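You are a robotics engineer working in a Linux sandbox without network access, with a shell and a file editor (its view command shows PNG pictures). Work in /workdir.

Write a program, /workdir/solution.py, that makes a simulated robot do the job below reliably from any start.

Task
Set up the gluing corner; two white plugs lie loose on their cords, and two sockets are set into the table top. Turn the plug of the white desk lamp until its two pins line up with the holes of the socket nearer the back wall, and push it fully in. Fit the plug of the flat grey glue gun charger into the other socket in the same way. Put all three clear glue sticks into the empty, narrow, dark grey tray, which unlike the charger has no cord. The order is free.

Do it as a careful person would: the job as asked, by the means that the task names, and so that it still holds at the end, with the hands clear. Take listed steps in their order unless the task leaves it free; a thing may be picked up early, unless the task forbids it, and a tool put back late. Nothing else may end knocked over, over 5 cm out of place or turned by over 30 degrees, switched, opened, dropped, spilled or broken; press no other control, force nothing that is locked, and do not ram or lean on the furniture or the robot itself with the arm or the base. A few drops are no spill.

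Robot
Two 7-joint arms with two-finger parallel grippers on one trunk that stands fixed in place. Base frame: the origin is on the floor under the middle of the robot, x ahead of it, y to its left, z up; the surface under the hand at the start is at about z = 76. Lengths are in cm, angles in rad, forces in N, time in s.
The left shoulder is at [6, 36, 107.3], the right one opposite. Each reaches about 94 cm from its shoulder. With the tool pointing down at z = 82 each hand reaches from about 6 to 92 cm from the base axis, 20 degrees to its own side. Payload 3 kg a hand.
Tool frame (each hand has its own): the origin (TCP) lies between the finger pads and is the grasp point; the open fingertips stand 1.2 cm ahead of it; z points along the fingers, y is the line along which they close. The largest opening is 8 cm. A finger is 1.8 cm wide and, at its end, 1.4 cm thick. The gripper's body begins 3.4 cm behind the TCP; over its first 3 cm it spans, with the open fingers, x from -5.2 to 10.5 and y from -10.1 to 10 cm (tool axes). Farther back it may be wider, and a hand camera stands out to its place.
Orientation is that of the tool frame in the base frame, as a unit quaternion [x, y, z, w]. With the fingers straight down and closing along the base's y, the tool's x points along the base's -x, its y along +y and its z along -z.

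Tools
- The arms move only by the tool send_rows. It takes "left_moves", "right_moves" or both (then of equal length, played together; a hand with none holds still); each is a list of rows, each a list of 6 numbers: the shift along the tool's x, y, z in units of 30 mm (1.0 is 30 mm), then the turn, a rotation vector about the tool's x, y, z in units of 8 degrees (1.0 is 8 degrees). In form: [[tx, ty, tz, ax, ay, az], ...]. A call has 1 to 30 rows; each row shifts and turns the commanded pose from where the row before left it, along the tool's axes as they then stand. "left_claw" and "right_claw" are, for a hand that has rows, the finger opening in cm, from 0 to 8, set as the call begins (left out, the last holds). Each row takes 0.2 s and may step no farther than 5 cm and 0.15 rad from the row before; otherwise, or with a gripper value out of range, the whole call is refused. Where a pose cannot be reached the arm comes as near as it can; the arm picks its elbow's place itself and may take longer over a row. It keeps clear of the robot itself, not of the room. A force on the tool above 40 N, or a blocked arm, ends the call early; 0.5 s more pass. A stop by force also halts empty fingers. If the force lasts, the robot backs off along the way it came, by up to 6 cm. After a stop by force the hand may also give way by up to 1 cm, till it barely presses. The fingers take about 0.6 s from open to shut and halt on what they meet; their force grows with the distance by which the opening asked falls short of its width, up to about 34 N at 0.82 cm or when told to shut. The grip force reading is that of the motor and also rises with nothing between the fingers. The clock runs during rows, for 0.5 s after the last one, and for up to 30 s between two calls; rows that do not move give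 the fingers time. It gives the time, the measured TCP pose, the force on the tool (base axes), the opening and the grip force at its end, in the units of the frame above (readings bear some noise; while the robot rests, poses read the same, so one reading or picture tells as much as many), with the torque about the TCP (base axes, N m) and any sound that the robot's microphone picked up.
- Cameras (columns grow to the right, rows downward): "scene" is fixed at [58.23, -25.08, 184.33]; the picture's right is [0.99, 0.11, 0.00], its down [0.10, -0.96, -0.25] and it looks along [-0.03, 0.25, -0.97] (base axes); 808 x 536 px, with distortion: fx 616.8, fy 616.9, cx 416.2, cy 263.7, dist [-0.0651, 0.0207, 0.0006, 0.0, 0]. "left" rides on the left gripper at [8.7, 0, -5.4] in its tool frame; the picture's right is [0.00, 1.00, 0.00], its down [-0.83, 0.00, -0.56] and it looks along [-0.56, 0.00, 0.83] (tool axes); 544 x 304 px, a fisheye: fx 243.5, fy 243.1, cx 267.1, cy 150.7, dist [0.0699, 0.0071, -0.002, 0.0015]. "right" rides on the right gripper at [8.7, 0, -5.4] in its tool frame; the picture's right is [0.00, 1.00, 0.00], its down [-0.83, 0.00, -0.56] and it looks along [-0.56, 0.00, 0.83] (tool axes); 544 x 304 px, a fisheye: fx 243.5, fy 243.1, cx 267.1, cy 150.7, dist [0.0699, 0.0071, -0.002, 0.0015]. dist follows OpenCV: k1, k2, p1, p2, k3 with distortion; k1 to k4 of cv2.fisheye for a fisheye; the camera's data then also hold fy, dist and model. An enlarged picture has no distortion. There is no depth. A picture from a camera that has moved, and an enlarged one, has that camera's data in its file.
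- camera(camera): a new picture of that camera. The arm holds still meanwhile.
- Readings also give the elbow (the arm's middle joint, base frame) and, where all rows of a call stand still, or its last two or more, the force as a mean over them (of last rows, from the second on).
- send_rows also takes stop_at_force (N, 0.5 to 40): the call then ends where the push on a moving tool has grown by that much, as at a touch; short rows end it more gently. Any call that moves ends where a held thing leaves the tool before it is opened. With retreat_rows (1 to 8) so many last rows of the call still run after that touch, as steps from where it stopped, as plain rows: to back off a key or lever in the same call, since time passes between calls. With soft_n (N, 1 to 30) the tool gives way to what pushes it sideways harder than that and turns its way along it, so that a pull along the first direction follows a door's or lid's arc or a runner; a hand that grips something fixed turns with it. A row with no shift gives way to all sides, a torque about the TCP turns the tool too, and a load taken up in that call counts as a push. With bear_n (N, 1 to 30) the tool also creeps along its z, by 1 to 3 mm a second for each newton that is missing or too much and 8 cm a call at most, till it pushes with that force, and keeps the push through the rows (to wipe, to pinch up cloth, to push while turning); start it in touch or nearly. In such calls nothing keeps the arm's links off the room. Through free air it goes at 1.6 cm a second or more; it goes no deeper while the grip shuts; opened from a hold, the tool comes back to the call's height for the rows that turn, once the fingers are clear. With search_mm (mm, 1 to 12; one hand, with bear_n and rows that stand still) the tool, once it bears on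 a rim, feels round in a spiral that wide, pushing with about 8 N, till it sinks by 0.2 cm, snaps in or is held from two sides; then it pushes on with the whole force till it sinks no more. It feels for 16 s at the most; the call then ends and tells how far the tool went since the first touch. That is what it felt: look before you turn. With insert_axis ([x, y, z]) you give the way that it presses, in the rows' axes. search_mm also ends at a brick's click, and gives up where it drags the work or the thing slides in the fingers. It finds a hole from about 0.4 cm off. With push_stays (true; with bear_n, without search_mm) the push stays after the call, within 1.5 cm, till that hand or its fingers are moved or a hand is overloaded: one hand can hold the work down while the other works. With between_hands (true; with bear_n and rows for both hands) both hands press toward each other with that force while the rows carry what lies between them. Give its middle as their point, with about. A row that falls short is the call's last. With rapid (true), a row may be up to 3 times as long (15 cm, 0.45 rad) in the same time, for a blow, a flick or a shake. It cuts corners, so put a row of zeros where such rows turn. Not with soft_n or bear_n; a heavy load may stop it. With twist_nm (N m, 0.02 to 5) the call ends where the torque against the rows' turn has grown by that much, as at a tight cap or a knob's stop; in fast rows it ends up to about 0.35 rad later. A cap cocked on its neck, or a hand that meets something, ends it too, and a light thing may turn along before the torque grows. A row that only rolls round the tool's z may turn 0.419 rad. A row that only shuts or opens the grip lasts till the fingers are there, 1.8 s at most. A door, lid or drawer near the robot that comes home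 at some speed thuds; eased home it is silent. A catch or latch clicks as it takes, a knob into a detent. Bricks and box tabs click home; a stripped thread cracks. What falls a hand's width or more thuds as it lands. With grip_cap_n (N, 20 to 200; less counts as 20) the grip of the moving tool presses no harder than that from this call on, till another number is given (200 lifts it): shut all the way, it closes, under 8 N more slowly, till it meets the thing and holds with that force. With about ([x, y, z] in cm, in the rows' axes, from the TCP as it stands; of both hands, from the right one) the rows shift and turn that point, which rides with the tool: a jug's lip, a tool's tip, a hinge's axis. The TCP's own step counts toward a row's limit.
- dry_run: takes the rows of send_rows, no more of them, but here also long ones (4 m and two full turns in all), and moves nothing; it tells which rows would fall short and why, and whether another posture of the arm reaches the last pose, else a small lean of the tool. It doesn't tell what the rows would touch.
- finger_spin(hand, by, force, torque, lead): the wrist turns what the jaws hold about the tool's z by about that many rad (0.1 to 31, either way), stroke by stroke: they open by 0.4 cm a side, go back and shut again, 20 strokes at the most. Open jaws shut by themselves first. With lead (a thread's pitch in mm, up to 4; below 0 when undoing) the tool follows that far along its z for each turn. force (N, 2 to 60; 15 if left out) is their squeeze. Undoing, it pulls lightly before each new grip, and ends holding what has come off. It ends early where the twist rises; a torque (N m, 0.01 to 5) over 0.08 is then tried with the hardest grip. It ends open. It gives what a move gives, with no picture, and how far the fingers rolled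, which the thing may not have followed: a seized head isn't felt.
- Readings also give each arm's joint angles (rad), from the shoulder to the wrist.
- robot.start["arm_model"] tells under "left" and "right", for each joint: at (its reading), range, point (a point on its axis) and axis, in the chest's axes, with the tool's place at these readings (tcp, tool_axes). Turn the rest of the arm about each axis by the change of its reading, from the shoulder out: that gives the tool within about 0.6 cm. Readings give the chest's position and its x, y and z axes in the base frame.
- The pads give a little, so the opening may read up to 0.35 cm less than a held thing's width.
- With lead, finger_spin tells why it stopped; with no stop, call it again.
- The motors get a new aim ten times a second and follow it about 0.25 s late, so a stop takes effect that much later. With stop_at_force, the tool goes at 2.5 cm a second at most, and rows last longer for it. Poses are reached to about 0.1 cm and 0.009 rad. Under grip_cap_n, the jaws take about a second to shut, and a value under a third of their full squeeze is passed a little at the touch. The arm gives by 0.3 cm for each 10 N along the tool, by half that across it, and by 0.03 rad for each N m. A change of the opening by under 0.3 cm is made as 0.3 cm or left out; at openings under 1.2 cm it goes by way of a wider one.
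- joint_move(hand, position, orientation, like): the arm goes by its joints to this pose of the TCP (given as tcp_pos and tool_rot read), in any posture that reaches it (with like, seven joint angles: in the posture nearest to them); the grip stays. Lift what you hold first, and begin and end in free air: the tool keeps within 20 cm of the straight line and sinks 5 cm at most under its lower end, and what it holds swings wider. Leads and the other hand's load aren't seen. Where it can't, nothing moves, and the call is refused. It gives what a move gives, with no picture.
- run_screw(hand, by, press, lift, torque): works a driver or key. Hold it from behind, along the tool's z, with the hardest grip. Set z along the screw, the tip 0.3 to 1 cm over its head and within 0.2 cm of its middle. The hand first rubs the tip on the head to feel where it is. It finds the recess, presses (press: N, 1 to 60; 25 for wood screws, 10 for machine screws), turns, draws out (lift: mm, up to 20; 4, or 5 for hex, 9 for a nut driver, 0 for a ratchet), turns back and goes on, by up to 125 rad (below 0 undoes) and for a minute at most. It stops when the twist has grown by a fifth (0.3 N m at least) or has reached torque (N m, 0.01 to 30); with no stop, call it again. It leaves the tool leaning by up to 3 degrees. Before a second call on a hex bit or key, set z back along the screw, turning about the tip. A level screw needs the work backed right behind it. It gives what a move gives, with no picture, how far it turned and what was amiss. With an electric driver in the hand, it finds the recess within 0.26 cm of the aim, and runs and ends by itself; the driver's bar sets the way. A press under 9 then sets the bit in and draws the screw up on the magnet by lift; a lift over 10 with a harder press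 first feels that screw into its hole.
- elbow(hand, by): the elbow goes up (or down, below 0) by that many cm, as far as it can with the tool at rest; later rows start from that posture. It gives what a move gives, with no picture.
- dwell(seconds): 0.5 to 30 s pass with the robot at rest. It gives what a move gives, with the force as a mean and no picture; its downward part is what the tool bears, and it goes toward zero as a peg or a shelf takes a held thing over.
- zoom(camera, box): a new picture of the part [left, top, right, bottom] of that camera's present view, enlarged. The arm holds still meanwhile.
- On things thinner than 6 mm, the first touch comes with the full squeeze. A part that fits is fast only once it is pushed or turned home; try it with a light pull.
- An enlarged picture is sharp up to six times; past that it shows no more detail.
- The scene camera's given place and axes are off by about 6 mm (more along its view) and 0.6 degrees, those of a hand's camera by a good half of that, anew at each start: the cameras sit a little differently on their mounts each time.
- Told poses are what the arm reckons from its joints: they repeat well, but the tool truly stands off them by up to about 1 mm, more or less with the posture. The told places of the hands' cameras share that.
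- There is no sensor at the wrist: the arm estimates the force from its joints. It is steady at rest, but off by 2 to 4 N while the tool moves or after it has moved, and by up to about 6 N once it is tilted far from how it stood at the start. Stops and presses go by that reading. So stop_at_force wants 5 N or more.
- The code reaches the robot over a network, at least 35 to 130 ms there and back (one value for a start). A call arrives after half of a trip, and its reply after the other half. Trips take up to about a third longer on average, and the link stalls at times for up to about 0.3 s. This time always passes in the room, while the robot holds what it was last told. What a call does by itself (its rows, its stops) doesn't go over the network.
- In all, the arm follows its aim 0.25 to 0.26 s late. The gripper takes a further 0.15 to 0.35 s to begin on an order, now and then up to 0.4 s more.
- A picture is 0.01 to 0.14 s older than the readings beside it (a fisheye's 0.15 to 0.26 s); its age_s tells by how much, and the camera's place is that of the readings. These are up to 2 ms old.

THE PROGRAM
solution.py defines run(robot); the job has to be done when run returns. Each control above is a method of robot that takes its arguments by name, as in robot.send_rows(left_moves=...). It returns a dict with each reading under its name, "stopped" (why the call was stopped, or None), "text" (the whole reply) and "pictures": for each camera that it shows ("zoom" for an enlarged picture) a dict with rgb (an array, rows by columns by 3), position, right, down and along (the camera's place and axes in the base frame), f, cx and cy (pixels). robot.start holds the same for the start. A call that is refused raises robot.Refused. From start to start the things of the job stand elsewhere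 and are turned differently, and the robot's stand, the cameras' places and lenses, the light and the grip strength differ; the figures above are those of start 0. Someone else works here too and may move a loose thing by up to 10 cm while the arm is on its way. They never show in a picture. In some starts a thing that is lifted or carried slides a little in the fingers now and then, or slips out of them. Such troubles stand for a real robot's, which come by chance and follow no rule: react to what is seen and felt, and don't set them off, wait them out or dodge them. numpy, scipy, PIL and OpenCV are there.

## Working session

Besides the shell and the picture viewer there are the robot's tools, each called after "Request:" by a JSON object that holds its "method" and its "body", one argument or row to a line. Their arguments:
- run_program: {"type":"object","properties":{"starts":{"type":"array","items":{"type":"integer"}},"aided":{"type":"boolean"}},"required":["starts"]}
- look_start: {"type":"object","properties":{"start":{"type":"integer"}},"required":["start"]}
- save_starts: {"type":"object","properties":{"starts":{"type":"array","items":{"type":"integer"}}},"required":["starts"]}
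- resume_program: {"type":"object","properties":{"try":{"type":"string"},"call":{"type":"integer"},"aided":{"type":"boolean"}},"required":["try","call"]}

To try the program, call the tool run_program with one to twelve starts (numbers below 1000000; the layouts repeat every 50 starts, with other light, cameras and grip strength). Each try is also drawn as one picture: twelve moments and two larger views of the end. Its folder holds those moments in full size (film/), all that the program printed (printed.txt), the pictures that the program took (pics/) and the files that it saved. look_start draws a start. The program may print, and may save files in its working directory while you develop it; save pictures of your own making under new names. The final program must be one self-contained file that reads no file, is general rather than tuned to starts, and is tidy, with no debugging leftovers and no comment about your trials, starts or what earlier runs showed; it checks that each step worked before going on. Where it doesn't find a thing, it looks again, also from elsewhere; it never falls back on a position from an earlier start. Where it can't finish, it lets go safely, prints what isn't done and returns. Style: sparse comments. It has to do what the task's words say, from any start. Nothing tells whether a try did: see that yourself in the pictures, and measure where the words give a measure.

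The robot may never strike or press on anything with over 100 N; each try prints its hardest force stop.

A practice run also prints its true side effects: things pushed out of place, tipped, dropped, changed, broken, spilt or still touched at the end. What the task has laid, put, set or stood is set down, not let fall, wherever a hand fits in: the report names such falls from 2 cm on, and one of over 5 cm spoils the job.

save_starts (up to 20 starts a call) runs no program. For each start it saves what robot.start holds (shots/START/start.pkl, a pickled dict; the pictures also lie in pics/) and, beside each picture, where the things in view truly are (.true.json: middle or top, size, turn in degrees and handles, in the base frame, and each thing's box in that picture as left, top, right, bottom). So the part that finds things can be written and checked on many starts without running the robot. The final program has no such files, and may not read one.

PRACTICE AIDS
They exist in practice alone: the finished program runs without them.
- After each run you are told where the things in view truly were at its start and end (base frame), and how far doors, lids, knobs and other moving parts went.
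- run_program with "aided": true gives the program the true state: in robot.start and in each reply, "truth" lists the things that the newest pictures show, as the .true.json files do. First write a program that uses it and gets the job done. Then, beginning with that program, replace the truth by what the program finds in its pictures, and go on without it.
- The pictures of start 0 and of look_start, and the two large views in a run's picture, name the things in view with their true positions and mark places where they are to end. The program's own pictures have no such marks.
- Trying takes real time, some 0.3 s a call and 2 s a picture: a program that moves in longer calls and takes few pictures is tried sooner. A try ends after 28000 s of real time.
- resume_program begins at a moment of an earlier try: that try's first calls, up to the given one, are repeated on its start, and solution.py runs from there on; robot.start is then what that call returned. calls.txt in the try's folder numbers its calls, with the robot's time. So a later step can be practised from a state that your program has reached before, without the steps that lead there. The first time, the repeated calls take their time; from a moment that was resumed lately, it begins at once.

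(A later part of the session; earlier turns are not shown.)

```bash
cd /workdir && echo 315; grep -n "STEP\|end \|eased\|press\|push\|touch\|search\|TRUTH.*plug" runs/019_start315/log.txt | cut -c1-170 | sed -n '1,80p' | grep -A40 "STEP lamp" | head -40; echo 331;  grep -n "STEP\|end \|eased\|press\|push\|touch\|search\|TRUTH.*plug" runs/019_start331/log.txt | cut -c1-170 | grep -A30 "STEP charger" | head -34
```

```text
315
50:[72 95s] STEP lamp
55:[74 114s]       TRUTH craft lamp plug err [0.15 0.07 0.24] z 78.10 yaw err -0.31 tilt 3.13 true 3
58:[78 121s]       TRUTH craft lamp plug err [-0.00 0.02 -0.11] z 78.20 yaw err 0.24 tilt 0.94 true 3
60:[80 123s]       TRUTH craft lamp plug err [0.07 0.00 -0.04] z 80.60 yaw err 0.33 tilt 0.12 true 3
66:[83 128s]       TRUTH craft lamp plug err [-0.01 -0.02 -0.11] z 82.30 yaw err 0.53 tilt 2.33 true 3
68:[85 131s]       TRUTH craft lamp plug err [-0.06 -0.02 -0.08] z 80.70 yaw err 0.58 tilt 1.14 true 4
69:[89 136s] touch 0.67 [1.15 -3.13 7.25]
70:[90 138s] push 80.11 [-2.37 -2.76 12.06] False
71:[91 139s] push 79.89 [-3.39 -0.44 15.34] False
72:[92 140s] push 79.87 [-6.22 -0.42 21.80] False
73:[93 142s] push 79.82 [-5.22 0.24 24.31] False
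75:[94 143s] push 79.01 [-0.19 0.42 17.72] True
76:[95 145s] eased 79.01 [4.34 0.41 5.82]
78:[96 145s]       TRUTH craft lamp plug err [-0.03 -0.04 -0.10] z 77.30 yaw err -0.49 tilt 2.64 true 1
79:[96 145s] end 1.85 [4.34 0.41 5.82] True
83:[107 154s]       TRUTH craft lamp plug err [-0.01 -0.01 -0.15] z 77.30 yaw err -0.46 tilt 0.00 true 1
84:[107 154s]       TRUTH glue gun charger plug err [-0.04 0.14 0.06] z 78.10 yaw err -0.19 tilt 1.76 true 2
86:[109 154s] STEP charger
91:[111 170s]       TRUTH glue gun charger plug err [0.02 -0.19 -0.03] z 78.10 yaw err 0.36 tilt 2.55 true 2
94:[115 176s]       TRUTH glue gun charger plug err [0.06 -0.01 -0.08] z 78.20 yaw err 0.31 tilt 0.81 true 2
96:[117 178s]       TRUTH glue gun charger plug err [0.06 -0.08 -0.02] z 80.60 yaw err 0.54 tilt 2.22 true 2
102:[120 181s]       TRUTH glue gun charger plug err [0.02 -0.08 0.02] z 82.20 yaw err 0.40 tilt 1.04 true 1
104:[122 183s]       TRUTH glue gun charger plug err [0.08 -0.13 0.01] z 80.60 yaw err -0.18 tilt 2.58 true 1
106:[125 188s] touch 0.66 [0.29 -0.31 10.05]
107:[126 189s] push 79.65 [-2.74 0.36 6.82] False
108:[127 190s] push 79.36 [-3.50 0.49 8.19] False
109:[128 192s] push 79.23 [-2.53 1.80 13.09] False
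110:[129 193s] push 79.15 [-6.23 -0.26 18.61] False
112:[130 194s] push 78.74 [-3.50 0.55 17.37] True
113:[131 196s] eased 78.74 [4.80 0.53 -2.08]
115:[132 196s]       TRUTH glue gun charger plug err [0.01 0.04 0.05] z 77.20 yaw err 0.41 tilt 1.99 true 0
116:[132 196s] end 1.80 [4.80 0.53 -2.08] True
120:[143 202s]       TRUTH craft lamp plug err [-0.01 -0.01 -0.15] z 77.30 yaw err -0.46 tilt 0.00 true 1
121:[143 202s]       TRUTH glue gun charger plug err [-0.06 -0.08 -0.05] z 77.20 yaw err 0.54 tilt 0.00 true 0
331
98:[115 168s] STEP charger
103:[117 186s]       TRUTH glue gun charger plug err [0.07 0.14 0.24] z 78.10 yaw err -0.79 tilt 2.34 true 1
106:[121 192s]       TRUTH glue gun charger plug err [-0.04 0.05 -0.08] z 78.20 yaw err 0.38 tilt 1.77 true 1
108:[123 194s]       TRUTH glue gun charger plug err [0.12 0.21 -0.16] z 80.60 yaw err 1.13 tilt 0.99 true 1
114:[127 202s]       TRUTH glue gun charger plug err [-0.04 -0.02 -0.01] z 82.40 yaw err 0.42 tilt 2.77 true 2
116:[129 204s]       TRUTH glue gun charger plug err [-0.10 -0.12 -0.01] z 80.60 yaw err -0.48 tilt 2.57 true 1
117:[132 209s] touch 0.79 [-0.02 -2.14 7.85]
118:[133 211s] push 79.76 [-0.27 -1.64 7.36] False
119:[134 212s] push 79.59 [-2.68 -1.93 12.80] False
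120:[135 213s] push 79.50 [-2.60 -2.17 17.05] False
122:[136 215s] push 79.13 [-1.81 -1.28 18.44] True
123:[137 216s] eased 79.13 [1.81 -0.01 8.51]
125:[138 216s]       TRUTH glue gun charger plug err [0.04 -0.06 -0.07] z 77.30 yaw err -0.18 tilt 1.72 true 1
126:[138 216s] end 1.82 [1.81 -0.01 8.51] True
130:[149 227s]       TRUTH craft lamp plug err [-0.06 -0.14 -0.05] z 77.20 yaw err -0.35 tilt 0.00 true 0
131:[149 227s]       TRUTH glue gun charger plug err [0.02 -0.02 -0.15] z 77.30 yaw err -0.35 tilt 0.00 true 1
```

```bash
cd /workdir && grep -v "\] push \|\] boxes\|TRUTH socket\|calibrate" runs/019_start316/log.txt | cut -c1-210 | head -150
```

```text
[2 0s] table 1.03 0.86 0.82
[2 0s] travel right [72.98 -29.55 94.90] 0.09
[6 3s] sockets (0.66 0.72)
[7 3s] lamps (((-3.60 23.80 -0.90) 166 0.76) ((-5.00 -11.60 11.10) -151 0.22))
[16 10s] lamps (((-3.00 25.00 -0.90) 180 0.85) ((-30.60 -19.00 11.10) 72 0.44))
[17 10s] plugs (((-19.00 14.00) 1.02 -5.90 -12.50 21.50 17.00) ((-39.00 5.00) 1.02 -94.20 -0.80 21.00 19.00) ((5.00 -6.00) 0.59 -35.70 -142.00 21.50 18.50))
[17 10s]       TRUTH craft lamp plug err [0.04 0.12 0.10] z 78.00 yaw err -0.13 tilt 22.61 true 23
[17 10s]       TRUTH glue gun charger plug err [-0.01 0.07 0.04] z 78.10 yaw err 0.74 tilt 1.42 true 0
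[18 10s] sticks (((-61.80 39.90) 1.00) ((-50.90 20.40) -0.22) ((-46.80 12.70) 0.13) ((-58.40 -4.20) 1.00) ((-23.90 -0.80) -0.04) ((-31.80 20.30) 0.17) ((-57.90 17.90) 1.00) ((-55.10 57.50) 0.28))
[18 10s] STEP sticks
[18 10s] plan left 1.41 grasp [0.00 0.00 1.27] 30.00 skew 0.00 goal [-48.49 17.71 -0.20] turn 32.39
[18 10s] travel left [68.44 34.20 84.62] 0.37
[21 30s] sticks (((-61.20 39.70) 1.00) ((-61.20 39.70) 1.00) ((-61.20 39.70) 1.00) ((-53.70 33.60) 0.23))
[21 30s]       TRUTH hot glue stick err [0.12 -0.13 0.05] z 76.30 yaw err -0.22 tilt 0.00 true 0
[21 30s] plan left 1.05 grasp [0.00 0.00 1.27] 30.00 skew 0.00 goal [-48.49 17.71 -0.20] turn 33.25
[24 35s] carry cost 0.03 0.19 turn 33.25
[26 39s] tray [0.06 0.39 0.00] 0.76 0.55
[26 39s]       TRUTH glue stick tray err [-0.12 0.06 0.10] z 76.90 yaw err 0.20 tilt 0.00 true 0
[26 39s]       TRUTH hot glue stick err [-0.01 -0.11 0.09] z 80.10 yaw err -0.32 tilt 0.18 true 0
[31 44s] plan left 1.37 grasp [0.00 0.00 1.27] 30.00 skew 0.00 goal [-48.36 16.69 0.55] turn 47.56
[31 44s] travel left [43.04 -1.98 84.62] 0.26
[33 48s] sticks (((-58.10 -4.30) 1.00) ((-58.10 -4.30) 1.00) ((-47.50 0.70) 0.32) ((-61.00 -7.90) -0.21))
[33 48s]       TRUTH hot glue stick err [-0.03 -0.35 0.05] z 76.30 yaw err 0.64 tilt 0.00 true 0
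[33 48s] plan left 1.11 grasp [0.00 0.00 1.27] 30.00 skew 0.00 goal [-48.36 16.69 0.55] turn 47.56
[36 54s] carry cost 0.07 0.21 turn 47.56
[38 58s] tray [0.32 0.40 0.00] 0.82 0.55
[38 58s]       TRUTH glue stick tray err [-0.10 -0.14 0.10] z 76.90 yaw err 0.87 tilt 0.00 true 0
[38 58s]       TRUTH hot glue stick err [0.23 -0.25 -0.01] z 81.00 yaw err 0.14 tilt 0.24 true 0
[43 63s] plan left 1.64 grasp [0.00 0.00 1.27] 30.00 skew 0.00 goal [-48.53 17.88 0.55] turn -80.13
[43 63s] travel left [57.51 14.73 84.62] 0.33
[45 69s] sticks (((-57.70 17.80) 0.95) ((-49.00 13.00) 0.22) ((-71.20 18.20) 0.18) ((-53.40 21.70) 0.22))
[45 69s]       TRUTH hot glue stick err [0.02 -0.07 0.05] z 76.30 yaw err 0.00 tilt 0.00 true 0
[45 69s] plan left 1.31 grasp [0.00 0.00 1.27] 30.00 skew 0.00 goal [-48.53 17.88 0.55] turn -80.13
[47 73s]    stopped: stopped in row 2 (left hand): the force on the tool changed by as much as was asked; the commanded pose now li
[47 73s] SETBACK the fingers came down on something
[56 78s] lamps (((-3.00 25.00 -0.90) 180 0.85) ((-30.60 -19.00 11.10) 72 0.44))
[57 78s] plugs (((-19.00 14.00) 1.02 -2.80 -12.50 21.50 17.50) ((-39.00 5.00) 1.01 -94.20 2.40 22.00 19.00) ((5.00 -6.00) 0.58 -35.10 -139.80 21.50 19.50))
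[57 78s]       TRUTH craft lamp plug err [0.04 0.13 0.05] z 78.00 yaw err -0.10 tilt 22.64 true 23
[57 78s]       TRUTH glue gun charger plug err [-0.01 0.07 0.03] z 78.10 yaw err 0.80 tilt 1.61 true 0
[58 78s] sticks (((-50.20 21.30) -0.01) ((-48.10 12.90) 0.17) ((-31.70 20.40) 0.17) ((-23.90 -0.80) 0.05) ((-32.80 8.20) 0.15) ((-57.80 17.90) 1.00) ((-55.30 57.30) 0.21) ((-24.90 24.30) 0.14))
[58 78s] STEP lamp
[58 78s] endings 16.00 ((172 17.10 17.10 [-9.67 6.77]) (-188 18.10 18.10 [-9.67 6.77]) (-8 16.00 16.00 [-9.67 6.77]) (352 18.76 18.76 [-9.67 6.77]))
[58 78s] plan right 3.99 grasp [0.00 0.00 0.70] 25.00 skew 0.00 goal [0.00 0.00 1.20] turn -8.43
[58 78s] travel right [84.22 -13.02 86.57] 0.55
[60 100s] plug seen [-0.11 -0.08 0.20] 0.53 21.08
[60 100s]       TRUTH craft lamp plug err [-0.07 0.09 0.24] z 78.00 yaw err 0.21 tilt 21.08 true 23
[60 100s] plan right 2.61 grasp [0.00 0.00 0.70] 25.00 skew 0.00 goal [0.00 0.00 1.20] turn -8.74
[64 105s] held [-0.35 -0.01 0.74] was [-0.18 0.08 0.63] [-0.65 0.79 -0.26] 0.49
[64 105s]       TRUTH craft lamp plug err [-0.05 0.07 0.04] z 78.00 yaw err -0.08 tilt 21.88 true 23
[66 107s] held [-0.39 -0.03 0.75] was [-0.35 -0.01 0.74] [1.12 1.22 0.24] 0.51
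[66 107s]       TRUTH craft lamp plug err [-0.09 0.10 0.04] z 80.40 yaw err 0.46 tilt 23.08 true 23
[66 107s] carry cost 2.44 0.20 turn -8.74
[66 107s] seat tilt 5.16 via [nan nan nan]
[68 111s] socket seen [-0.26 -0.09 0.00] -0.60 0.74
[69 111s] held [-0.46 -0.04 0.79] was [-0.39 -0.03 0.75] [-1.32 2.59 -0.71] 0.56
[69 111s]       TRUTH craft lamp plug err [-0.10 0.08 0.01] z 82.20 yaw err 0.21 tilt 7.71 true 5
[71 113s] held [-0.41 -0.04 0.81] was [-0.46 -0.04 0.79] [0.25 0.09 0.24] 0.46
[71 113s]       TRUTH craft lamp plug err [-0.05 0.04 0.05] z 80.50 yaw err -0.44 tilt 6.89 true 5
[74 119s]    stopped: stopped in row 8 (right hand): the force on the tool changed by as much as was asked; the commanded pose now l
[74 119s] touch 0.59 [-1.47 -0.25 9.77]
[83 132s] eased 80.07 [15.62 1.07 -1.17]
[84 132s] held [-0.38 -0.03 0.77] was [-0.41 -0.04 0.81] [0.16 -1.03 0.28] 0.46
[84 132s]       TRUTH craft lamp plug err [-0.07 -0.00 0.07] z 78.20 yaw err 0.07 tilt 5.93 true 4
[84 132s] end 0.79 [15.62 1.07 -1.17] False
[86 136s] press lean -30.00
[86 136s] travel right [90.58 -36.02 84.74] 0.07
[91 144s]    stopped: stopped in row 8 (right hand): the force on the tool changed by as much as was asked; the commanded pose now l
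[91 144s] press touch [0.04 0.01 0.86] [-0.70 0.41 2.43]
[99 154s]    text: heard: snap
[100 157s] eased 80.83 [-0.69 0.49 1.78]
[100 157s] pressed [-0.35 -0.03 0.09] True
[103 159s] press seen [-0.02 -0.04 -0.01] 0.43
[103 159s]       TRUTH craft lamp plug err [-0.03 -0.04 -0.06] z 77.20 yaw err 0.10 tilt 0.00 true 0
[103 159s] park right 2 [143.08 143.34 77.50 190.74 403.49 78.63] [0.00 0.00 0.00 0.00 0.00 0.00]
[113 169s] lamps (((-3.00 25.00 -0.90) 180 0.84) ((-30.60 -19.00 11.10) 72 0.44))
[114 169s] plugs (((-39.00 5.00) 1.03 -94.20 2.30 21.50 19.00) ((-0.00 -0.00) 1.00 4.40 -50.10 19.50 18.00))
[114 169s]       TRUTH craft lamp plug err [-0.01 -0.00 -0.05] z 77.20 yaw err 0.47 tilt 0.00 true 0
[114 169s]       TRUTH glue gun charger plug err [-0.01 0.07 0.01] z 78.10 yaw err 0.78 tilt 1.46 true 0
[116 169s] sticks (((-48.00 12.90) 0.33) ((-50.50 21.10) -0.15) ((-57.80 17.90) 1.00) ((-33.10 7.50) -0.61) ((-31.50 20.70) 0.17) ((-23.90 -0.70) 0.04) ((-55.00 57.10) 0.12) ((-42.60 31.40) -0.73))
[116 169s] STEP charger
[116 169s] endings 0.50 ((94 0.50 0.50 [-29.47 2.41]) (-266 22.34 22.34 [-29.47 2.41]) (-86 15.80 15.80 [-29.47 2.41]) (274 6.29 6.29 [-29.47 2.41]))
[116 169s] plan right 0.62 grasp [0.00 0.00 0.70] 0.00 skew 0.00 goal [-19.50 0.00 1.20] turn 93.70
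[116 169s] travel right [63.41 -7.10 86.76] 0.34
[118 188s] plug seen [0.05 -0.04 0.39] 0.46 1.94
[118 188s]       TRUTH glue gun charger plug err [0.07 0.08 0.41] z 78.10 yaw err -0.05 tilt 1.94 true 0
[118 188s] plan right 0.30 grasp [0.00 0.00 0.70] 0.00 skew 0.00 goal [-19.50 0.00 1.20] turn 94.53
[122 194s] held [-0.04 -0.03 1.07] was [0.03 -0.05 0.74] [0.02 2.42 -0.28] 0.48
[122 194s]       TRUTH glue gun charger plug err [0.09 0.02 -0.01] z 78.20 yaw err 0.23 tilt 0.50 true 0
[123 197s]    stopped: stopped in row 2 (right hand): the held thing left the tool; the commanded pose is now the measured one
[123 197s] SETBACK the plug is not squarely in the fingers
[123 197s] carry cost 0.00 0.02 turn -0.28
[124 197s]    stopped: stopped in row 1 (right hand): the held thing left the tool; the commanded pose is now the measured one
[125 199s]    stopped: stopped in row 2 (right hand): the force on the tool changed by as much as was asked; the commanded pose now l
[135 205s] lamps (((-3.00 25.00 -0.90) 180 0.84) ((-30.40 -19.00 11.10) 74 0.45))
[136 205s] plugs (((-40.00 3.00) 1.03 -97.20 2.90 22.00 19.50) ((-0.00 -0.00) 1.00 4.20 -49.80 20.00 18.00))
[136 205s]       TRUTH craft lamp plug err [-0.01 -0.00 -0.05] z 77.20 yaw err 0.47 tilt 0.00 true 0
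[136 205s]       TRUTH glue gun charger plug err [-0.08 -0.04 0.07] z 77.80 yaw err 0.06 tilt 31.50 true 35
[136 205s] sticks (((-48.10 12.90) 0.20) ((-55.00 57.10) 0.18) ((-24.00 -0.80) -0.08) ((-57.80 17.90) 1.00) ((-31.90 19.90) 0.17) ((-24.70 22.70) 0.03) ((-49.90 21.40) 0.07) ((-33.00 8.30) 0.22))
[136 205s] STEP sticks
[136 205s] plan left 1.64 grasp [0.00 0.00 1.27] 30.00 skew 0.00 goal [-48.39 17.53 0.55] turn -81.14
[136 205s] travel left [57.56 14.71 84.62] 0.33
[138 224s] sticks (((-57.60 17.60) 1.00) ((-57.60 17.60) 0.93) ((-49.10 13.20) 0.24) ((-70.30 17.10) 0.07))
[138 224s]       TRUTH hot glue stick err [-0.09 -0.23 0.05] z 76.30 yaw err 0.00 tilt 0.00 true 0
[138 224s] plan left 1.32 grasp [0.00 0.00 1.27] 30.00 skew 0.00 goal [-48.39 17.53 0.55] turn -81.14
[140 229s]    stopped: stopped in row 2 (left hand): the force on the tool changed by as much as was asked; the commanded pose now li
[140 229s] SETBACK the fingers came down on something
[149 234s] lamps (((-3.00 25.00 -0.90) 180 0.84) ((-30.40 -19.00 11.10) 74 0.43))
[150 234s] plugs (((-40.00 3.00) 1.03 -97.20 2.90 21.50 19.50) ((-0.00 -0.00) 1.00 4.30 -49.80 19.50 18.50))
[150 234s]       TRUTH craft lamp plug err [-0.01 -0.00 -0.05] z 77.20 yaw err 0.47 tilt 0.00 true 0
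[150 234s]       TRUTH glue gun charger plug err [-0.09 -0.04 0.08] z 77.80 yaw err 0.31 tilt 30.94 true 35
[151 234s] sticks (((-46.90 13.40) 0.11) ((-48.10 21.80) -0.23) ((-24.00 0.90) 0.02) ((-41.50 31.50) -0.82) ((-57.90 17.90) 1.00) ((-54.10 58.60) 0.12) ((-31.90 19.90) 0.17) ((-24.70 22.70) -0.00))
[151 234s] STEP charger
[151 234s] endings 0.57 ((87 0.57 0.57 [-29.93 1.56]) (-273 22.49 22.49 [-29.93 1.56]) (-93 16.00 16.00 [-29.93 1.56]) (267 5.94 5.94 [-29.93 1.56]))
[151 234s] plan right 0.72 grasp [0.00 0.00 0.70] 10.00 skew 0.00 goal [-19.50 0.00 1.20] turn 87.17
[151 234s] travel right [61.39 -8.11 86.29] 0.36
[153 252s] plug seen [0.20 0.10 -0.04] 0.41 34.04
[153 252s]       TRUTH glue gun charger plug err [0.18 0.05 0.07] z 77.80 yaw err -3.09 tilt 34.04 true 35
[153 252s] plan right 0.39 grasp [0.00 0.00 0.70] 10.00 skew 0.00 goal [-19.50 0.00 1.20] turn 90.57
[157 258s] held [0.05 -0.03 0.66] was [-0.09 0.04 0.70] [-0.37 2.76 -1.04] 0.49
[157 258s]       TRUTH glue gun charger plug err [-0.02 -0.00 0.02] z 77.80 yaw err 0.00 tilt 31.16 true 35
[158 260s]    stopped: stopped in row 2 (right hand): the held thing left the tool; the commanded pose is now the measured one
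[158 260s] SETBACK the plug is not squarely in the fingers
[158 260s] carry cost 0.00 0.06 turn -1.12
[160 263s]    stopped: stopped in row 1 (right hand): the force on the tool passed its limit at 46 N (the readings are from after the
[170 270s] lamps (((-3.00 25.00 -0.90) 180 0.84) ((-30.60 -19.00 11.10) 72 0.44))
[171 270s] plugs (((-40.00 3.00) 1.03 -96.70 3.10 22.00 19.50) ((-0.00 -0.00) 1.00 4.30 -50.00 20.00 18.50))
[171 270s]       TRUTH craft lamp plug err [-0.01 -0.00 -0.05] z 77.20 yaw err 0.47 tilt 0.00 true 0
[171 270s]       TRUTH glue gun charger plug err [-0.02 0.02 0.06] z 77.80 yaw err 0.93 tilt 31.59 true 35
[172 270s] sticks (((-47.90 13.10) 0.31) ((-50.00 21.40) -0.08) ((-24.00 -0.80) -0.12) ((-41.50 31.60) -1.09) ((-57.80 17.90) 1.00) ((-33.10 8.00) 0.34) ((-32.00 19.80) 0.17) ((-55.80 58.80) 0.15))
[172 270s] STEP sticks
[172 270s] plan left 1.64 grasp [0.00 0.00 1.27] 30.00 skew 0.00 goal [-48.34 17.66 0.55] turn -81.27
[172 270s] travel left [57.56 14.69 84.62] 0.32
[174 289s] sticks (((-57.60 17.60) 1.00) ((-70.50 17.20) 0.22) ((-49.00 13.10) 0.03) ((-53.70 21.30) 0.16))
[174 289s]       TRUTH hot glue stick err [-0.12 -0.28 0.05] z 76.30 yaw err 0.00 tilt 0.00 true 0
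[174 289s] plan left 1.32 grasp [0.00 0.00 1.27] 30.00 skew 0.00 goal [-48.34 17.66 0.55] turn -81.27
[176 293s]    stopped: stopped in row 2 (left hand): the force on the tool changed by as much as was asked; the commanded pose now li
[176 293s] SETBACK the fingers came down on something
[190 307s] lamps (((-3.00 25.00 -0.90) 180 0.84) ((-30.40 -19.00 11.10) 74 0.43))
[191 307s] plugs (((-40.00 3.00) 1.03 -96.80 3.10 21.50 19.00) ((-0.00 -0.00) 1.00 4.30 -50.10 19.50 18.00) ((5.00 17.00) 0.60 -21.20 -104.00 5.00 5.00))
[191 307s]       TRUTH craft lamp plug err [-0.01 -0.00 -0.05] z 77.20 yaw err 0.47 tilt 0.00 true 0
[191 307s]       TRUTH glue gun charger plug err [-0.02 0.03 0.04] z 77.80 yaw err 0.88 tilt 31.72 true 35
[192 307s] sticks (((-49.90 21.40) -0.19) ((-46.30 13.40) 0.18) ((-57.80 17.90) 1.00) ((-40.00 31.40) -0.13) ((-24.00 0.80) -0.13) ((-54.50 57.20) 0.16) ((-31.90 19.80) 0.17) ((-25.10 22.80) -0.07))
[192 307s] STEP charger
[192 307s] endings 0.56 ((89 0.56 0.56 [-29.83 1.56]) (-271 22.35 22.35 [-29.83 1.56]) (-91 15.97 15.97 [-29.83 1.56]) (269 5.95 5.95 [-29.83 1.56]))
[192 307s] plan right 0.73 grasp [0.00 0.00 0.70] 18.00 skew 0.00 goal [-19.50 0.00 1.20] turn 88.59
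[192 307s] travel right [61.53 -8.25 86.24] 0.33
[194 325s] plug seen [0.22 0.20 -0.08] 0.41 29.12
[194 325s]       TRUTH glue gun charger plug err [0.18 0.20 -0.07] z 77.80 yaw err 0.26 tilt 29.12 true 35
[194 325s] plan right 0.41 grasp [0.00 0.00 0.70] 18.00 skew 0.00 goal [-19.50 0.00 1.20] turn 89.21
[198 332s] held [-0.05 -0.05 0.51] was [-0.26 -0.12 0.67] [-1.28 -4.33 -0.64] 0.47
```

View /workdir/runs/019_start316/film.png

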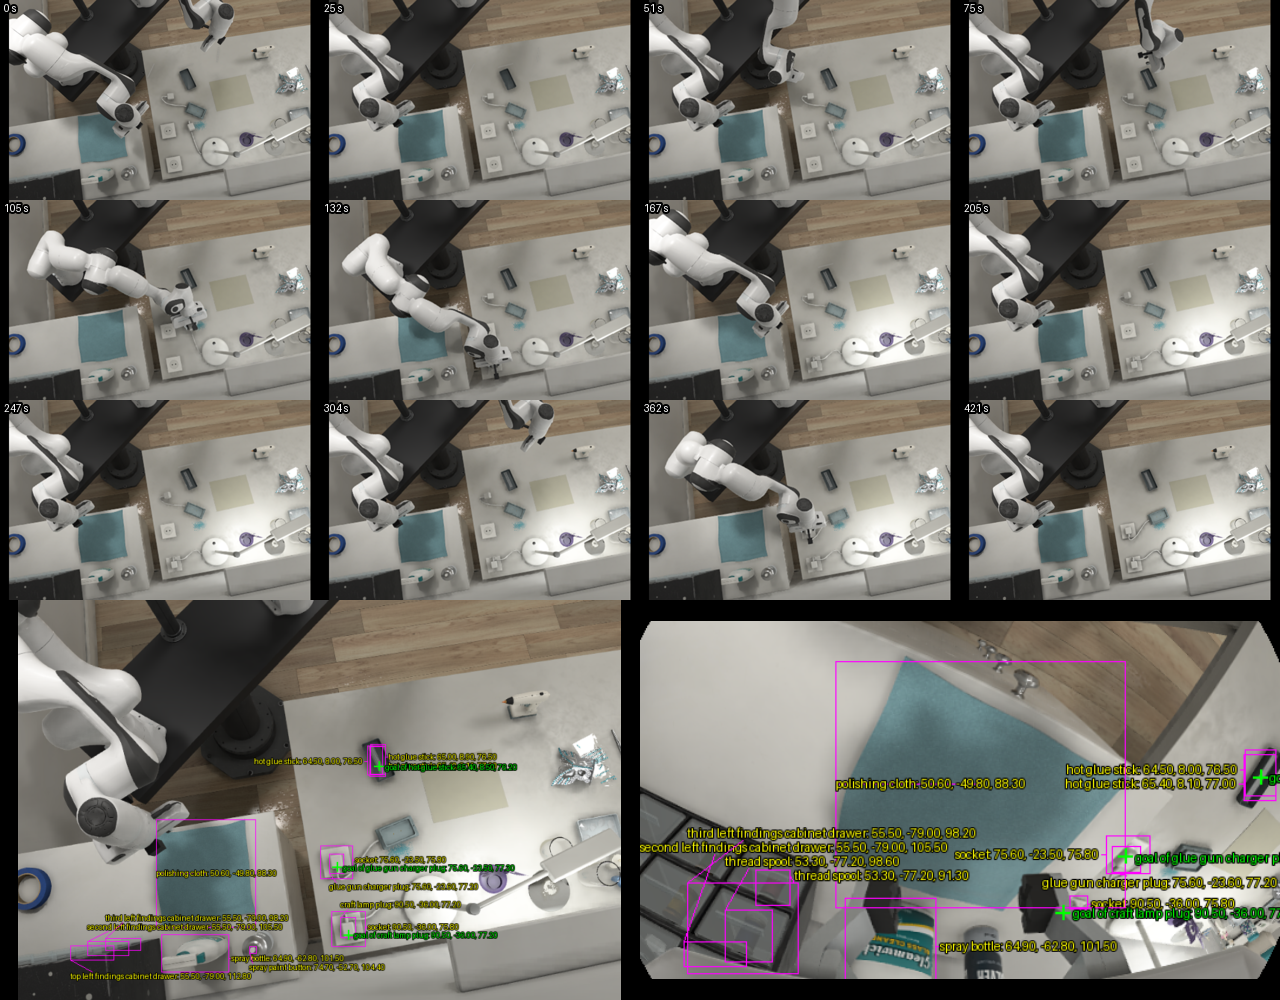

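```bash
cd /workdir && ls runs/019_start316/ && sed -n '44,50p;120,128p;156,162p' runs/019_start316/calls.txt | cut -c1-420; grep -v "\] push \|\] boxes\|TRUTH socket\|calibrate\|lamps\|plugs (" runs/019_start316/log.txt | cut -c1-210 | tail -24
```

```text
calls.txt
dump.pkl
film
film.png
log.txt
pics
printed.txt
solution.py
44 68.6 s send_rows
45 68.7 s zoom
46 71.7 s send_rows
47 73.3 s send_rows
48 74.7 s send_rows
49 78.0 s send_rows
50 78.1 s camera
120 192.8 s send_rows
121 194.5 s send_rows
122 194.6 s zoom
123 196.9 s send_rows
124 197.4 s send_rows
125 198.7 s send_rows
126 200.1 s send_rows
127 201.5 s send_rows
128 205.2 s send_rows
156 258.4 s send_rows
157 258.5 s zoom
158 260.5 s send_rows
159 262.1 s send_rows
160 263.2 s send_rows
161 265.0 s send_rows
162 266.4 s send_rows
[205 342s]       TRUTH glue gun charger plug err [-0.00 -0.01 0.04] z 80.50 yaw err -0.59 tilt 0.38 true 4
[209 348s]    stopped: stopped in row 8 (right hand): the force on the tool changed by as much as was asked; the commanded pose now l
[209 348s] touch 0.57 [-0.77 -2.47 9.71]
[215 356s]    text: heard: snap
[216 358s] eased 78.66 [7.92 2.32 -1.00]
[217 358s] held [-0.05 -0.03 0.44] was [-0.04 -0.01 0.58] [0.10 0.94 -0.13] 0.50
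[217 358s]       TRUTH glue gun charger plug err [-0.05 0.00 0.08] z 77.20 yaw err 0.19 tilt 1.34 true 1
[217 358s] end 1.77 [7.92 2.32 -1.00] True
[231 367s]       TRUTH craft lamp plug err [-0.01 -0.00 -0.05] z 77.20 yaw err 0.47 tilt 0.00 true 0
[231 367s]       TRUTH glue gun charger plug err [-0.10 0.06 -0.05] z 77.20 yaw err 0.47 tilt 0.00 true 1
[231 367s] sticks (((-29.30 34.30) -0.11) ((-47.70 21.80) -0.25) ((-40.20 31.40) -0.93) ((-23.90 -0.70) 0.11) ((-57.90 17.90) 1.00) ((-46.60 13.40) 0.14) ((-55.80 57.90) -0.02) ((-29.30 18.00) 0.34))
[231 367s] STEP sticks
[231 367s] plan left 1.69 grasp [0.00 0.00 1.27] 30.00 skew 0.00 goal [-47.73 17.76 0.55] turn -82.13
[231 367s] travel left [57.50 14.74 84.62] 0.32
[233 386s] sticks (((-57.60 17.60) 1.00) ((-53.40 21.60) -0.64) ((-69.30 15.80) 0.22) ((-48.80 14.00) 0.06))
[233 386s]       TRUTH hot glue stick err [-0.06 -0.32 0.05] z 76.30 yaw err 0.00 tilt 0.00 true 0
[233 386s] plan left 1.37 grasp [0.00 0.00 1.27] 30.00 skew 0.00 goal [-47.73 17.76 0.55] turn -82.13
[236 391s] carry cost 0.25 0.31 turn -82.13
[238 397s] tray [0.14 0.31 0.00] 0.69 0.55
[238 397s]       TRUTH glue stick tray err [-0.03 -0.03 0.10] z 76.90 yaw err 1.38 tilt 0.00 true 0
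[238 397s]       TRUTH hot glue stick err [-0.28 0.03 0.00] z 81.00 yaw err -0.06 tilt 0.41 true 1
[254 406s]       TRUTH craft lamp plug err [-0.01 -0.00 -0.05] z 77.20 yaw err 0.47 tilt 0.00 true 0
[254 406s]       TRUTH glue gun charger plug err [-0.10 0.06 -0.05] z 77.20 yaw err 0.47 tilt 0.00 true 1
[254 406s] sticks (((-28.00 35.10) -0.50) ((-47.70 21.80) -0.23) ((-46.40 13.40) 0.24) ((-40.20 31.50) 0.03) ((-23.90 -0.80) 0.11) ((-54.70 57.40) 0.11) ((-29.10 17.50) 0.05) ((-25.30 25.80) -0.09))
```

```bash
cd /workdir && grep -h -B6 -A6 "left the tool" runs/019_start32[13]/log.txt runs/018*/log.txt | grep -v "lamps\|boxes" | cut -c1-200; echo; grep -B12 -A12 "passed its limit" runs/019_start322/log.txt | cut -c1-200
```

```text
[75 128s] held [-0.45 -0.10 0.37] was [-0.38 0.00 0.52] [-0.60 3.58 5.68] 0.37
[75 128s]       TRUTH craft lamp plug err [-0.04 0.10 0.02] z 78.20 yaw err 0.49 tilt 14.57 true 18
[77 130s] held [-0.53 -0.14 0.44] was [-0.45 -0.10 0.37] [-0.24 5.53 1.22] 0.45
[77 130s]       TRUTH craft lamp plug err [0.01 0.05 0.03] z 80.60 yaw err -0.25 tilt 20.30 true 18
[77 130s] carry cost 6.61 0.28 turn 65.87
[77 130s] pivot tilt 0.00 via [nan nan nan]
[78 132s]    stopped: stopped in row 6 (right hand): the held thing left the tool; the commanded pose is now the measured one
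[78 132s] SETBACK the thing slipped or was held back
[89 139s] plugs (((-19.00 15.00) 1.00 0.80 -12.50 19.50 11.50) ((-11.00 -5.00) 0.91 -13.50 0.80 20.50 19.00))
[89 139s]       TRUTH craft lamp plug err [-0.04 0.13 0.13] z 78.10 yaw err 0.15 tilt 8.94 true 11
[89 139s]       TRUTH glue gun charger plug err [0.15 0.11 0.07] z 78.10 yaw err 1.49 tilt 5.58 true 1
--
[101 153s] held [-0.10 0.09 0.80] was [-0.01 -0.06 0.67] [0.67 -1.90 0.09] 0.42
[101 153s]       TRUTH glue gun charger plug err [-0.13 0.06 -0.12] z 78.20 yaw err -0.66 tilt 1.07 true 1
[103 155s] held [0.17 0.03 1.00] was [-0.10 0.09 0.80] [-0.69 -5.55 -1.17] 0.18
[103 155s]       TRUTH glue gun charger plug err [0.34 -0.34 2.31] z 78.10 yaw err -0.55 tilt 6.49 true 1
[103 155s] carry cost 0.00 0.11 turn 28.14
[103 155s] seat tilt 0.00 via [nan nan nan]
[104 156s]    stopped: stopped in row 1 (right hand): the held thing left the tool; the commanded pose is now the measured one
[104 156s] SETBACK the thing slipped or was held back
[115 162s] plugs (((-0.00 -0.00) 1.00 7.90 -50.30 20.50 19.50) ((-42.00 10.00) 0.96 -64.90 0.80 21.50 16.50) ((-3.00 2.00) 0.59 -19.00 -91.40 21.00 12.50))
[115 162s]       TRUTH craft lamp plug err [-0.09 -0.11 -0.05] z 77.20 yaw err -0.40 tilt 0.00 true 0
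[115 162s]       TRUTH glue gun charger plug err [0.67 -0.46 -0.25] z 78.10 yaw err 0.18 tilt 3.73 true 1
--
[109 165s] held [0.07 -0.01 0.54] was [-0.05 0.04 0.64] [-0.27 1.90 1.07] 0.47
[109 165s]       TRUTH glue gun charger plug err [0.06 -0.02 0.00] z 78.10 yaw err -0.25 tilt 6.35 true 7
[111 167s] held [0.09 -0.03 0.54] was [0.07 -0.01 0.54] [-0.08 -0.49 -0.23] 0.49
[111 167s]       TRUTH glue gun charger plug err [0.08 -0.05 -0.02] z 80.60 yaw err -0.01 tilt 6.84 true 8
[111 167s] carry cost 0.00 0.13 turn -48.77
[111 167s] seat tilt 0.00 via [nan nan nan]
[112 170s]    stopped: stopped in row 10 (right hand): the held thing left the tool; the commanded pose is now the measured one
[112 170s] SETBACK the thing slipped or was held back
[120 175s] plugs (((-0.00 -0.00) 1.00 7.90 -63.20 20.00 18.00) ((-20.00 8.00) 0.91 -13.40 -6.40 11.50 17.00) ((-3.00 2.00) 0.66 -16.80 -102.50 18.50 19.00))
[120 175s]       TRUTH craft lamp plug err [0.00 -0.16 -0.05] z 77.20 yaw err 0.16 tilt 0.00 true 0
[120 175s]       TRUTH glue gun charger plug err [0.25 -0.24 -0.01] z 78.20 yaw err -0.38 tilt 8.10 true 8

[102 168s] held [-0.04 0.01 0.69] was [-0.01 -0.01 0.72] [0.11 -1.57 -0.34] 0.49
[102 168s]       TRUTH craft lamp plug err [-0.06 -0.05 0.01] z 78.30 yaw err 0.62 tilt 5.33 true 5
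[102 168s] end 0.74 [15.19 0.70 -1.80] False
[104 172s] press lean -30.00
[104 172s] travel right [91.18 -30.98 84.74] 0.04
[108 179s]    stopped: stopped in row 9 (right hand): the force on the tool changed by as much as was asked; the commanded pose now l
[108 179s] press touch [0.16 -0.04 0.72] [0.47 0.87 1.85]
[109 181s] push 81.45 [-1.17 0.61 6.77] False
[110 182s] push 81.44 [-3.55 0.17 12.06] False
[111 183s] push 81.42 [-3.23 0.04 16.12] False
[112 185s] push 81.41 [-5.93 -0.26 21.62] False
[113 186s] push 81.23 [-2.74 -0.48 23.95] False
[114 187s]    stopped: stopped in row 3 (right hand): the force on the tool passed its limit at 59 N (the readings are from after the
[114 187s]    text: heard: snap
[114 187s] push 80.88 [0.07 1.07 -0.35] True
[114 187s] pressed [0.17 -0.10 0.14] True
[117 190s] press seen [0.43 -0.03 0.18] 0.27
[117 190s]       TRUTH craft lamp plug err [0.42 -0.01 0.13] z 77.20 yaw err -0.38 tilt 0.00 true 0
[125 197s] lamps (((-3.20 25.40 -0.90) 180 0.82) ((-29.60 -16.40 11.10) 119 0.36))
[126 197s] boxes (1.69 0.86 1.13) (1.06 1.70 0.72)
[126 197s] plugs (((-42.00 6.00) 1.03 -71.40 1.60 21.00 16.50) ((-1.00 0.00) 1.00 8.30 -52.50 21.00 19.50) ((0.00 24.00) 0.59 -21.60 -115.10 7.00 7.00))
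[126 197s]       TRUTH craft lamp plug err [-0.01 0.02 -0.05] z 77.20 yaw err -0.39 tilt 0.00 true 0
[126 197s]       TRUTH glue gun charger plug err [-0.01 0.19 0.17] z 78.10 yaw err -0.02 tilt 7.05 true 1
[129 197s] sticks (((-37.70 18.40) 0.08) ((-56.20 58.40) 0.20) ((-29.30 18.90) 0.17) ((-56.00 16.90) -0.02) ((-24.30 -0.30) 0.08) ((-71.50 62.10) 0.16) ((-54.10 17.50) 0.15) ((-47.20 17.20) 0.07))
[129 197s] STEP charger
```

```bash
cd /workdir && grep -h "passed its limit" runs/*/log.txt | sed 's/.*limit at \([0-9]*\) N.*/\1/' | sort -n | tr '\n' ' '; echo; for r in 323 328; do grep -B5 -A9 "not where it was" runs/019_start$r/log.txt | grep -v "lamps\|boxes\|plugs (\|plug err" | cut -c1-220; done; echo; sed -n '/STEP charger/,$p' runs/019_start333/log.txt | grep -v "lamps\|boxes\|sticks\|TRUTH socket\|craft" | cut -c1-190 | head -75
```

```text
41 42 42 43 46 46 47 48 49 54 56 57 59 60 
[27 36s]       TRUTH glue stick tray err [0.11 0.07 0.10] z 76.90 yaw err -0.71 tilt 0.00 true 0
[27 36s]       TRUTH hot glue stick err [-0.02 -0.02 0.01] z 80.20 yaw err -0.21 tilt 0.25 true 1
[33 42s] plan left 1.46 grasp [0.00 0.00 1.27] 30.00 skew 0.00 goal [-50.82 19.12 0.55] turn -66.35
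[33 42s] travel left [40.40 -3.22 84.62] 0.29
[35 49s] sticks (((-55.20 -6.80) 0.11) ((-56.70 -6.10) 0.34) ((-47.50 1.40) 0.22) ((-67.70 -1.00) -0.35))
[35 49s] SETBACK the glue stick is not where it was
[47 54s] sticks (((-56.70 -5.30) 0.70) ((-55.30 41.10) 1.00) ((-36.00 19.50) -0.00) ((-35.70 7.80) -0.12) ((-54.30 54.20) 0.24) ((-27.40 16.90) -0.17) ((-45.50 20.00) 0.14) ((-56.10 62.00) 0.13))
[47 54s] STEP lamp
[47 54s] endings 1.12 ((-109 11.46 11.21 [-11.26 6.50]) (251 23.49 19.27 [-11.26 6.50]) (71 1.12 1.12 [-6.15 3.52]) (-289 53.47 51.84 [-11.26 6.50]))
[47 54s] plan right 6.14 grasp [0.00 0.00 0.70] -10.00 skew 0.00 goal [-5.72 -0.00 2.26] turn 71.31
[40 58s]       TRUTH glue stick tray err [0.29 -0.10 0.10] z 76.90 yaw err -0.03 tilt 0.00 true 0
[40 58s]       TRUTH hot glue stick err [0.24 -0.02 0.00] z 81.00 yaw err -0.62 tilt 0.37 true 2
[45 64s] plan left 1.06 grasp [0.00 0.00 1.27] 30.00 skew 0.00 goal [-51.46 27.06 0.55] turn -0.03
[45 64s] travel left [65.82 10.57 84.62] 0.05
[47 66s] sticks (((-55.50 27.80) -0.07) ((-48.80 24.20) 0.37) ((-54.70 19.00) 0.19) ((-54.20 30.10) -0.14))
[47 66s] SETBACK the glue stick is not where it was
[60 70s] sticks (((-47.60 25.00) 0.12) ((-53.80 -0.60) 0.14) ((-60.80 9.00) 0.34) ((-55.30 28.20) 0.35) ((-45.60 0.20) 0.22) ((-54.70 57.20) 0.25) ((-57.20 25.80) 0.18) ((-49.50 59.30) 0.11))
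[60 70s] STEP lamp
[60 70s] endings 2.82 ((72 2.82 2.82 [-8.60 12.16]) (-288 26.32 26.32 [-8.60 12.16]) (-108 34.33 34.33 [-8.60 12.16]) (252 6.15 6.15 [-8.60 12.16]))
[60 70s] plan right 16.21 grasp [0.00 0.00 0.40] 52.00 skew 0.00 goal [-26.43 16.65 2.21] turn 30.00

[115 170s] STEP charger
[115 170s] endings 6.64 ((133 13.55 11.06 [-13.00 11.26]) (-227 9.13 9.13 [-31.12 -1.18]) (-47 7.04 7.04 [-31.12 -1.18]) (313 6.64 6.64 [-31.12 -1.18]))
[115 170s] plan right 0.94 grasp [0.00 0.00 0.70] 0.00 skew 0.00 goal [-19.50 0.00 1.20] turn -46.69
[115 170s] travel right [50.98 -36.42 86.91] 0.19
[117 190s] plug seen [0.39 -0.13 0.07] 0.49 8.04
[117 190s]       TRUTH glue gun charger plug err [0.02 -0.11 0.25] z 78.10 yaw err -0.36 tilt 8.04 true 6
[117 190s] plan right 0.79 grasp [0.00 0.00 0.70] 0.00 skew 0.00 goal [-19.50 0.00 1.20] turn -46.21
[121 197s] held [-0.04 0.02 0.79] was [-0.04 0.11 0.66] [-1.89 1.06 -0.63] 0.44
[121 197s]       TRUTH glue gun charger plug err [-0.04 -0.05 0.12] z 78.10 yaw err 0.52 tilt 7.21 true 7
[123 199s] held [-0.08 -0.02 0.76] was [-0.04 0.02 0.79] [0.89 0.44 0.12] 0.41
[123 199s]       TRUTH glue gun charger plug err [0.01 -0.09 0.08] z 80.60 yaw err 0.38 tilt 6.66 true 7
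[123 199s] carry cost 0.40 0.31 turn -46.83
[123 199s] seat tilt 0.00 via [nan nan nan]
[125 204s] socket seen [0.10 0.01 0.00] 0.48 0.62
[126 204s] held [-0.14 -0.07 0.77] was [-0.08 -0.02 0.76] [0.31 -0.71 -0.18] 0.43
[126 204s]       TRUTH glue gun charger plug err [0.15 -0.10 0.08] z 82.10 yaw err -0.60 tilt 1.16 true 1
[128 206s] held [-0.10 -0.02 0.81] was [-0.14 -0.07 0.77] [0.33 -1.86 0.06] 0.43
[128 206s]       TRUTH glue gun charger plug err [0.13 -0.12 0.04] z 80.50 yaw err -0.53 tilt 2.47 true 1
[132 212s]    stopped: stopped in row 7 (right hand): the force on the tool changed by as much as was asked; the commanded pose now l
[132 212s] touch 0.63 [0.22 -1.13 1.82]
[133 213s] push 80.18 [-2.38 -1.16 8.22] False
[134 215s] push 79.77 [-2.50 -2.26 8.87] False
[135 216s] push 79.65 [-2.59 0.13 12.49] False
[136 218s] push 79.55 [-5.08 -0.92 17.77] False
[137 219s] push 79.47 [-5.33 -0.83 23.43] False
[138 221s] push 79.42 [-4.97 -0.62 29.23] False
[139 222s] push 79.40 [-4.03 -0.10 32.11] False
[140 223s] push 79.40 [-5.49 -0.20 34.25] False
[141 226s] eased 79.55 [9.80 0.99 0.41]
[142 226s] held [-0.04 -0.02 0.74] was [-0.10 -0.02 0.81] [0.03 3.61 0.40] 0.48
[142 226s]       TRUTH glue gun charger plug err [-0.00 -0.08 0.06] z 77.80 yaw err 0.28 tilt 1.90 true 1
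[142 226s] end 1.19 [9.80 0.99 0.41] False
[144 229s] press lean 0.00
[144 229s] travel right [74.40 -34.22 84.50] 0.01
[149 237s]    stopped: stopped in row 9 (right hand): the force on the tool changed by as much as was asked; the commanded pose now l
[149 237s] press touch [-0.05 -0.08 0.68] [0.21 -0.20 1.69]
[150 238s] push 81.18 [-2.98 -0.28 8.83] False
[151 240s] push 81.18 [-6.65 -0.44 16.18] False
[152 241s] push 81.10 [-3.85 0.00 20.84] False
[153 243s] push 81.10 [-6.11 -1.67 27.91] False
[154 244s] push 81.07 [-5.52 -0.88 31.95] False
[155 245s] push 80.99 [-3.00 -0.58 32.27] False
[156 246s] push 80.99 [-3.92 -0.55 34.70] False
[157 249s] eased 81.13 [1.58 -0.37 1.66]
[157 249s] pressed [-0.49 -0.15 0.63] False
[160 251s] press seen [-0.19 -0.12 0.53] 0.44
[160 251s]       TRUTH glue gun charger plug err [0.01 -0.14 -0.02] z 77.70 yaw err 0.70 tilt 0.00 true 2
[160 251s] SETBACK the plug does not go fully in
[171 255s] plugs (((-0.00 0.00) 1.00 5.40 -56.90 23.00 19.50) ((-20.00 0.00) 0.86 -37.50 -3.10 20.00 18.00))
[171 255s]       TRUTH glue gun charger plug err [-0.41 0.42 1.34] z 77.70 yaw err 1.81 tilt 1.79 true 2
[172 255s] STEP charger
[172 255s] endings 6.38 ((179 8.07 8.07 [-19.77 0.23]) (-181 6.38 6.38 [-19.77 0.23]) (-1 14.03 13.68 [-44.50 0.00]) (359 11.26 11.26 [-19.77 0.23]))
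[172 255s] plan right 0.86 grasp [0.00 0.00 0.70] 0.00 skew 0.00 goal [-19.50 0.00 1.20] turn -181.37
[172 255s] travel right [73.74 -33.77 87.69] 0.52
[174 278s] plug seen [0.46 -0.49 -1.10] 0.40 0.00
[174 278s]       TRUTH glue gun charger plug err [0.02 -0.06 0.23] z 77.70 yaw err 1.24 tilt 0.00 true 2
[174 278s] plan right 0.35 grasp [0.00 0.00 0.70] 0.00 skew 0.00 goal [-19.50 0.00 1.20] turn -180.81
[178 286s] held [-0.01 0.00 0.81] was [-0.01 -0.01 0.66] [0.61 -1.07 0.87] 0.50
[178 286s]       TRUTH glue gun charger plug err [-0.00 -0.06 0.08] z 77.70 yaw err 0.37 tilt 1.24 true 1
[180 288s] held [-0.06 0.01 0.84] was [-0.01 0.00 0.81] [-0.08 -0.72 -0.14] 0.52
[180 288s]       TRUTH glue gun charger plug err [-0.03 -0.14 0.05] z 80.20 yaw err -0.38 tilt 1.84 true 1
[180 288s] carry cost 0.00 0.30 turn -180.20
[180 288s] seat tilt 0.00 via [nan nan nan]
[183 299s] socket seen [-0.07 -0.01 0.00] -0.06 0.74
[184 299s] held [-0.00 -0.01 0.92] was [-0.06 0.01 0.84] [-0.45 0.18 -0.21] 0.47
[184 299s]       TRUTH glue gun charger plug err [0.05 -0.03 0.07] z 82.10 yaw err -0.05 tilt 0.27 true 1
[186 302s] held [-0.04 -0.04 0.86] was [-0.00 -0.01 0.92] [0.12 0.90 -0.48] 0.51
[186 302s]       TRUTH glue gun charger plug err [0.03 -0.06 0.06] z 80.50 yaw err -0.38 tilt 1.13 true 1
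[189 307s] touch 0.80 [-2.24 -1.31 6.78]
[190 308s] push 79.75 [-2.86 -0.79 8.07] False
[191 310s] push 79.62 [-5.54 0.13 14.15] False
[192 311s] push 79.53 [-5.00 0.69 19.62] False
[193 313s]    text: heard: snap
[193 313s] push 79.17 [-4.54 0.56 21.83] True
[194 314s] eased 79.17 [2.05 0.48 6.37]
```

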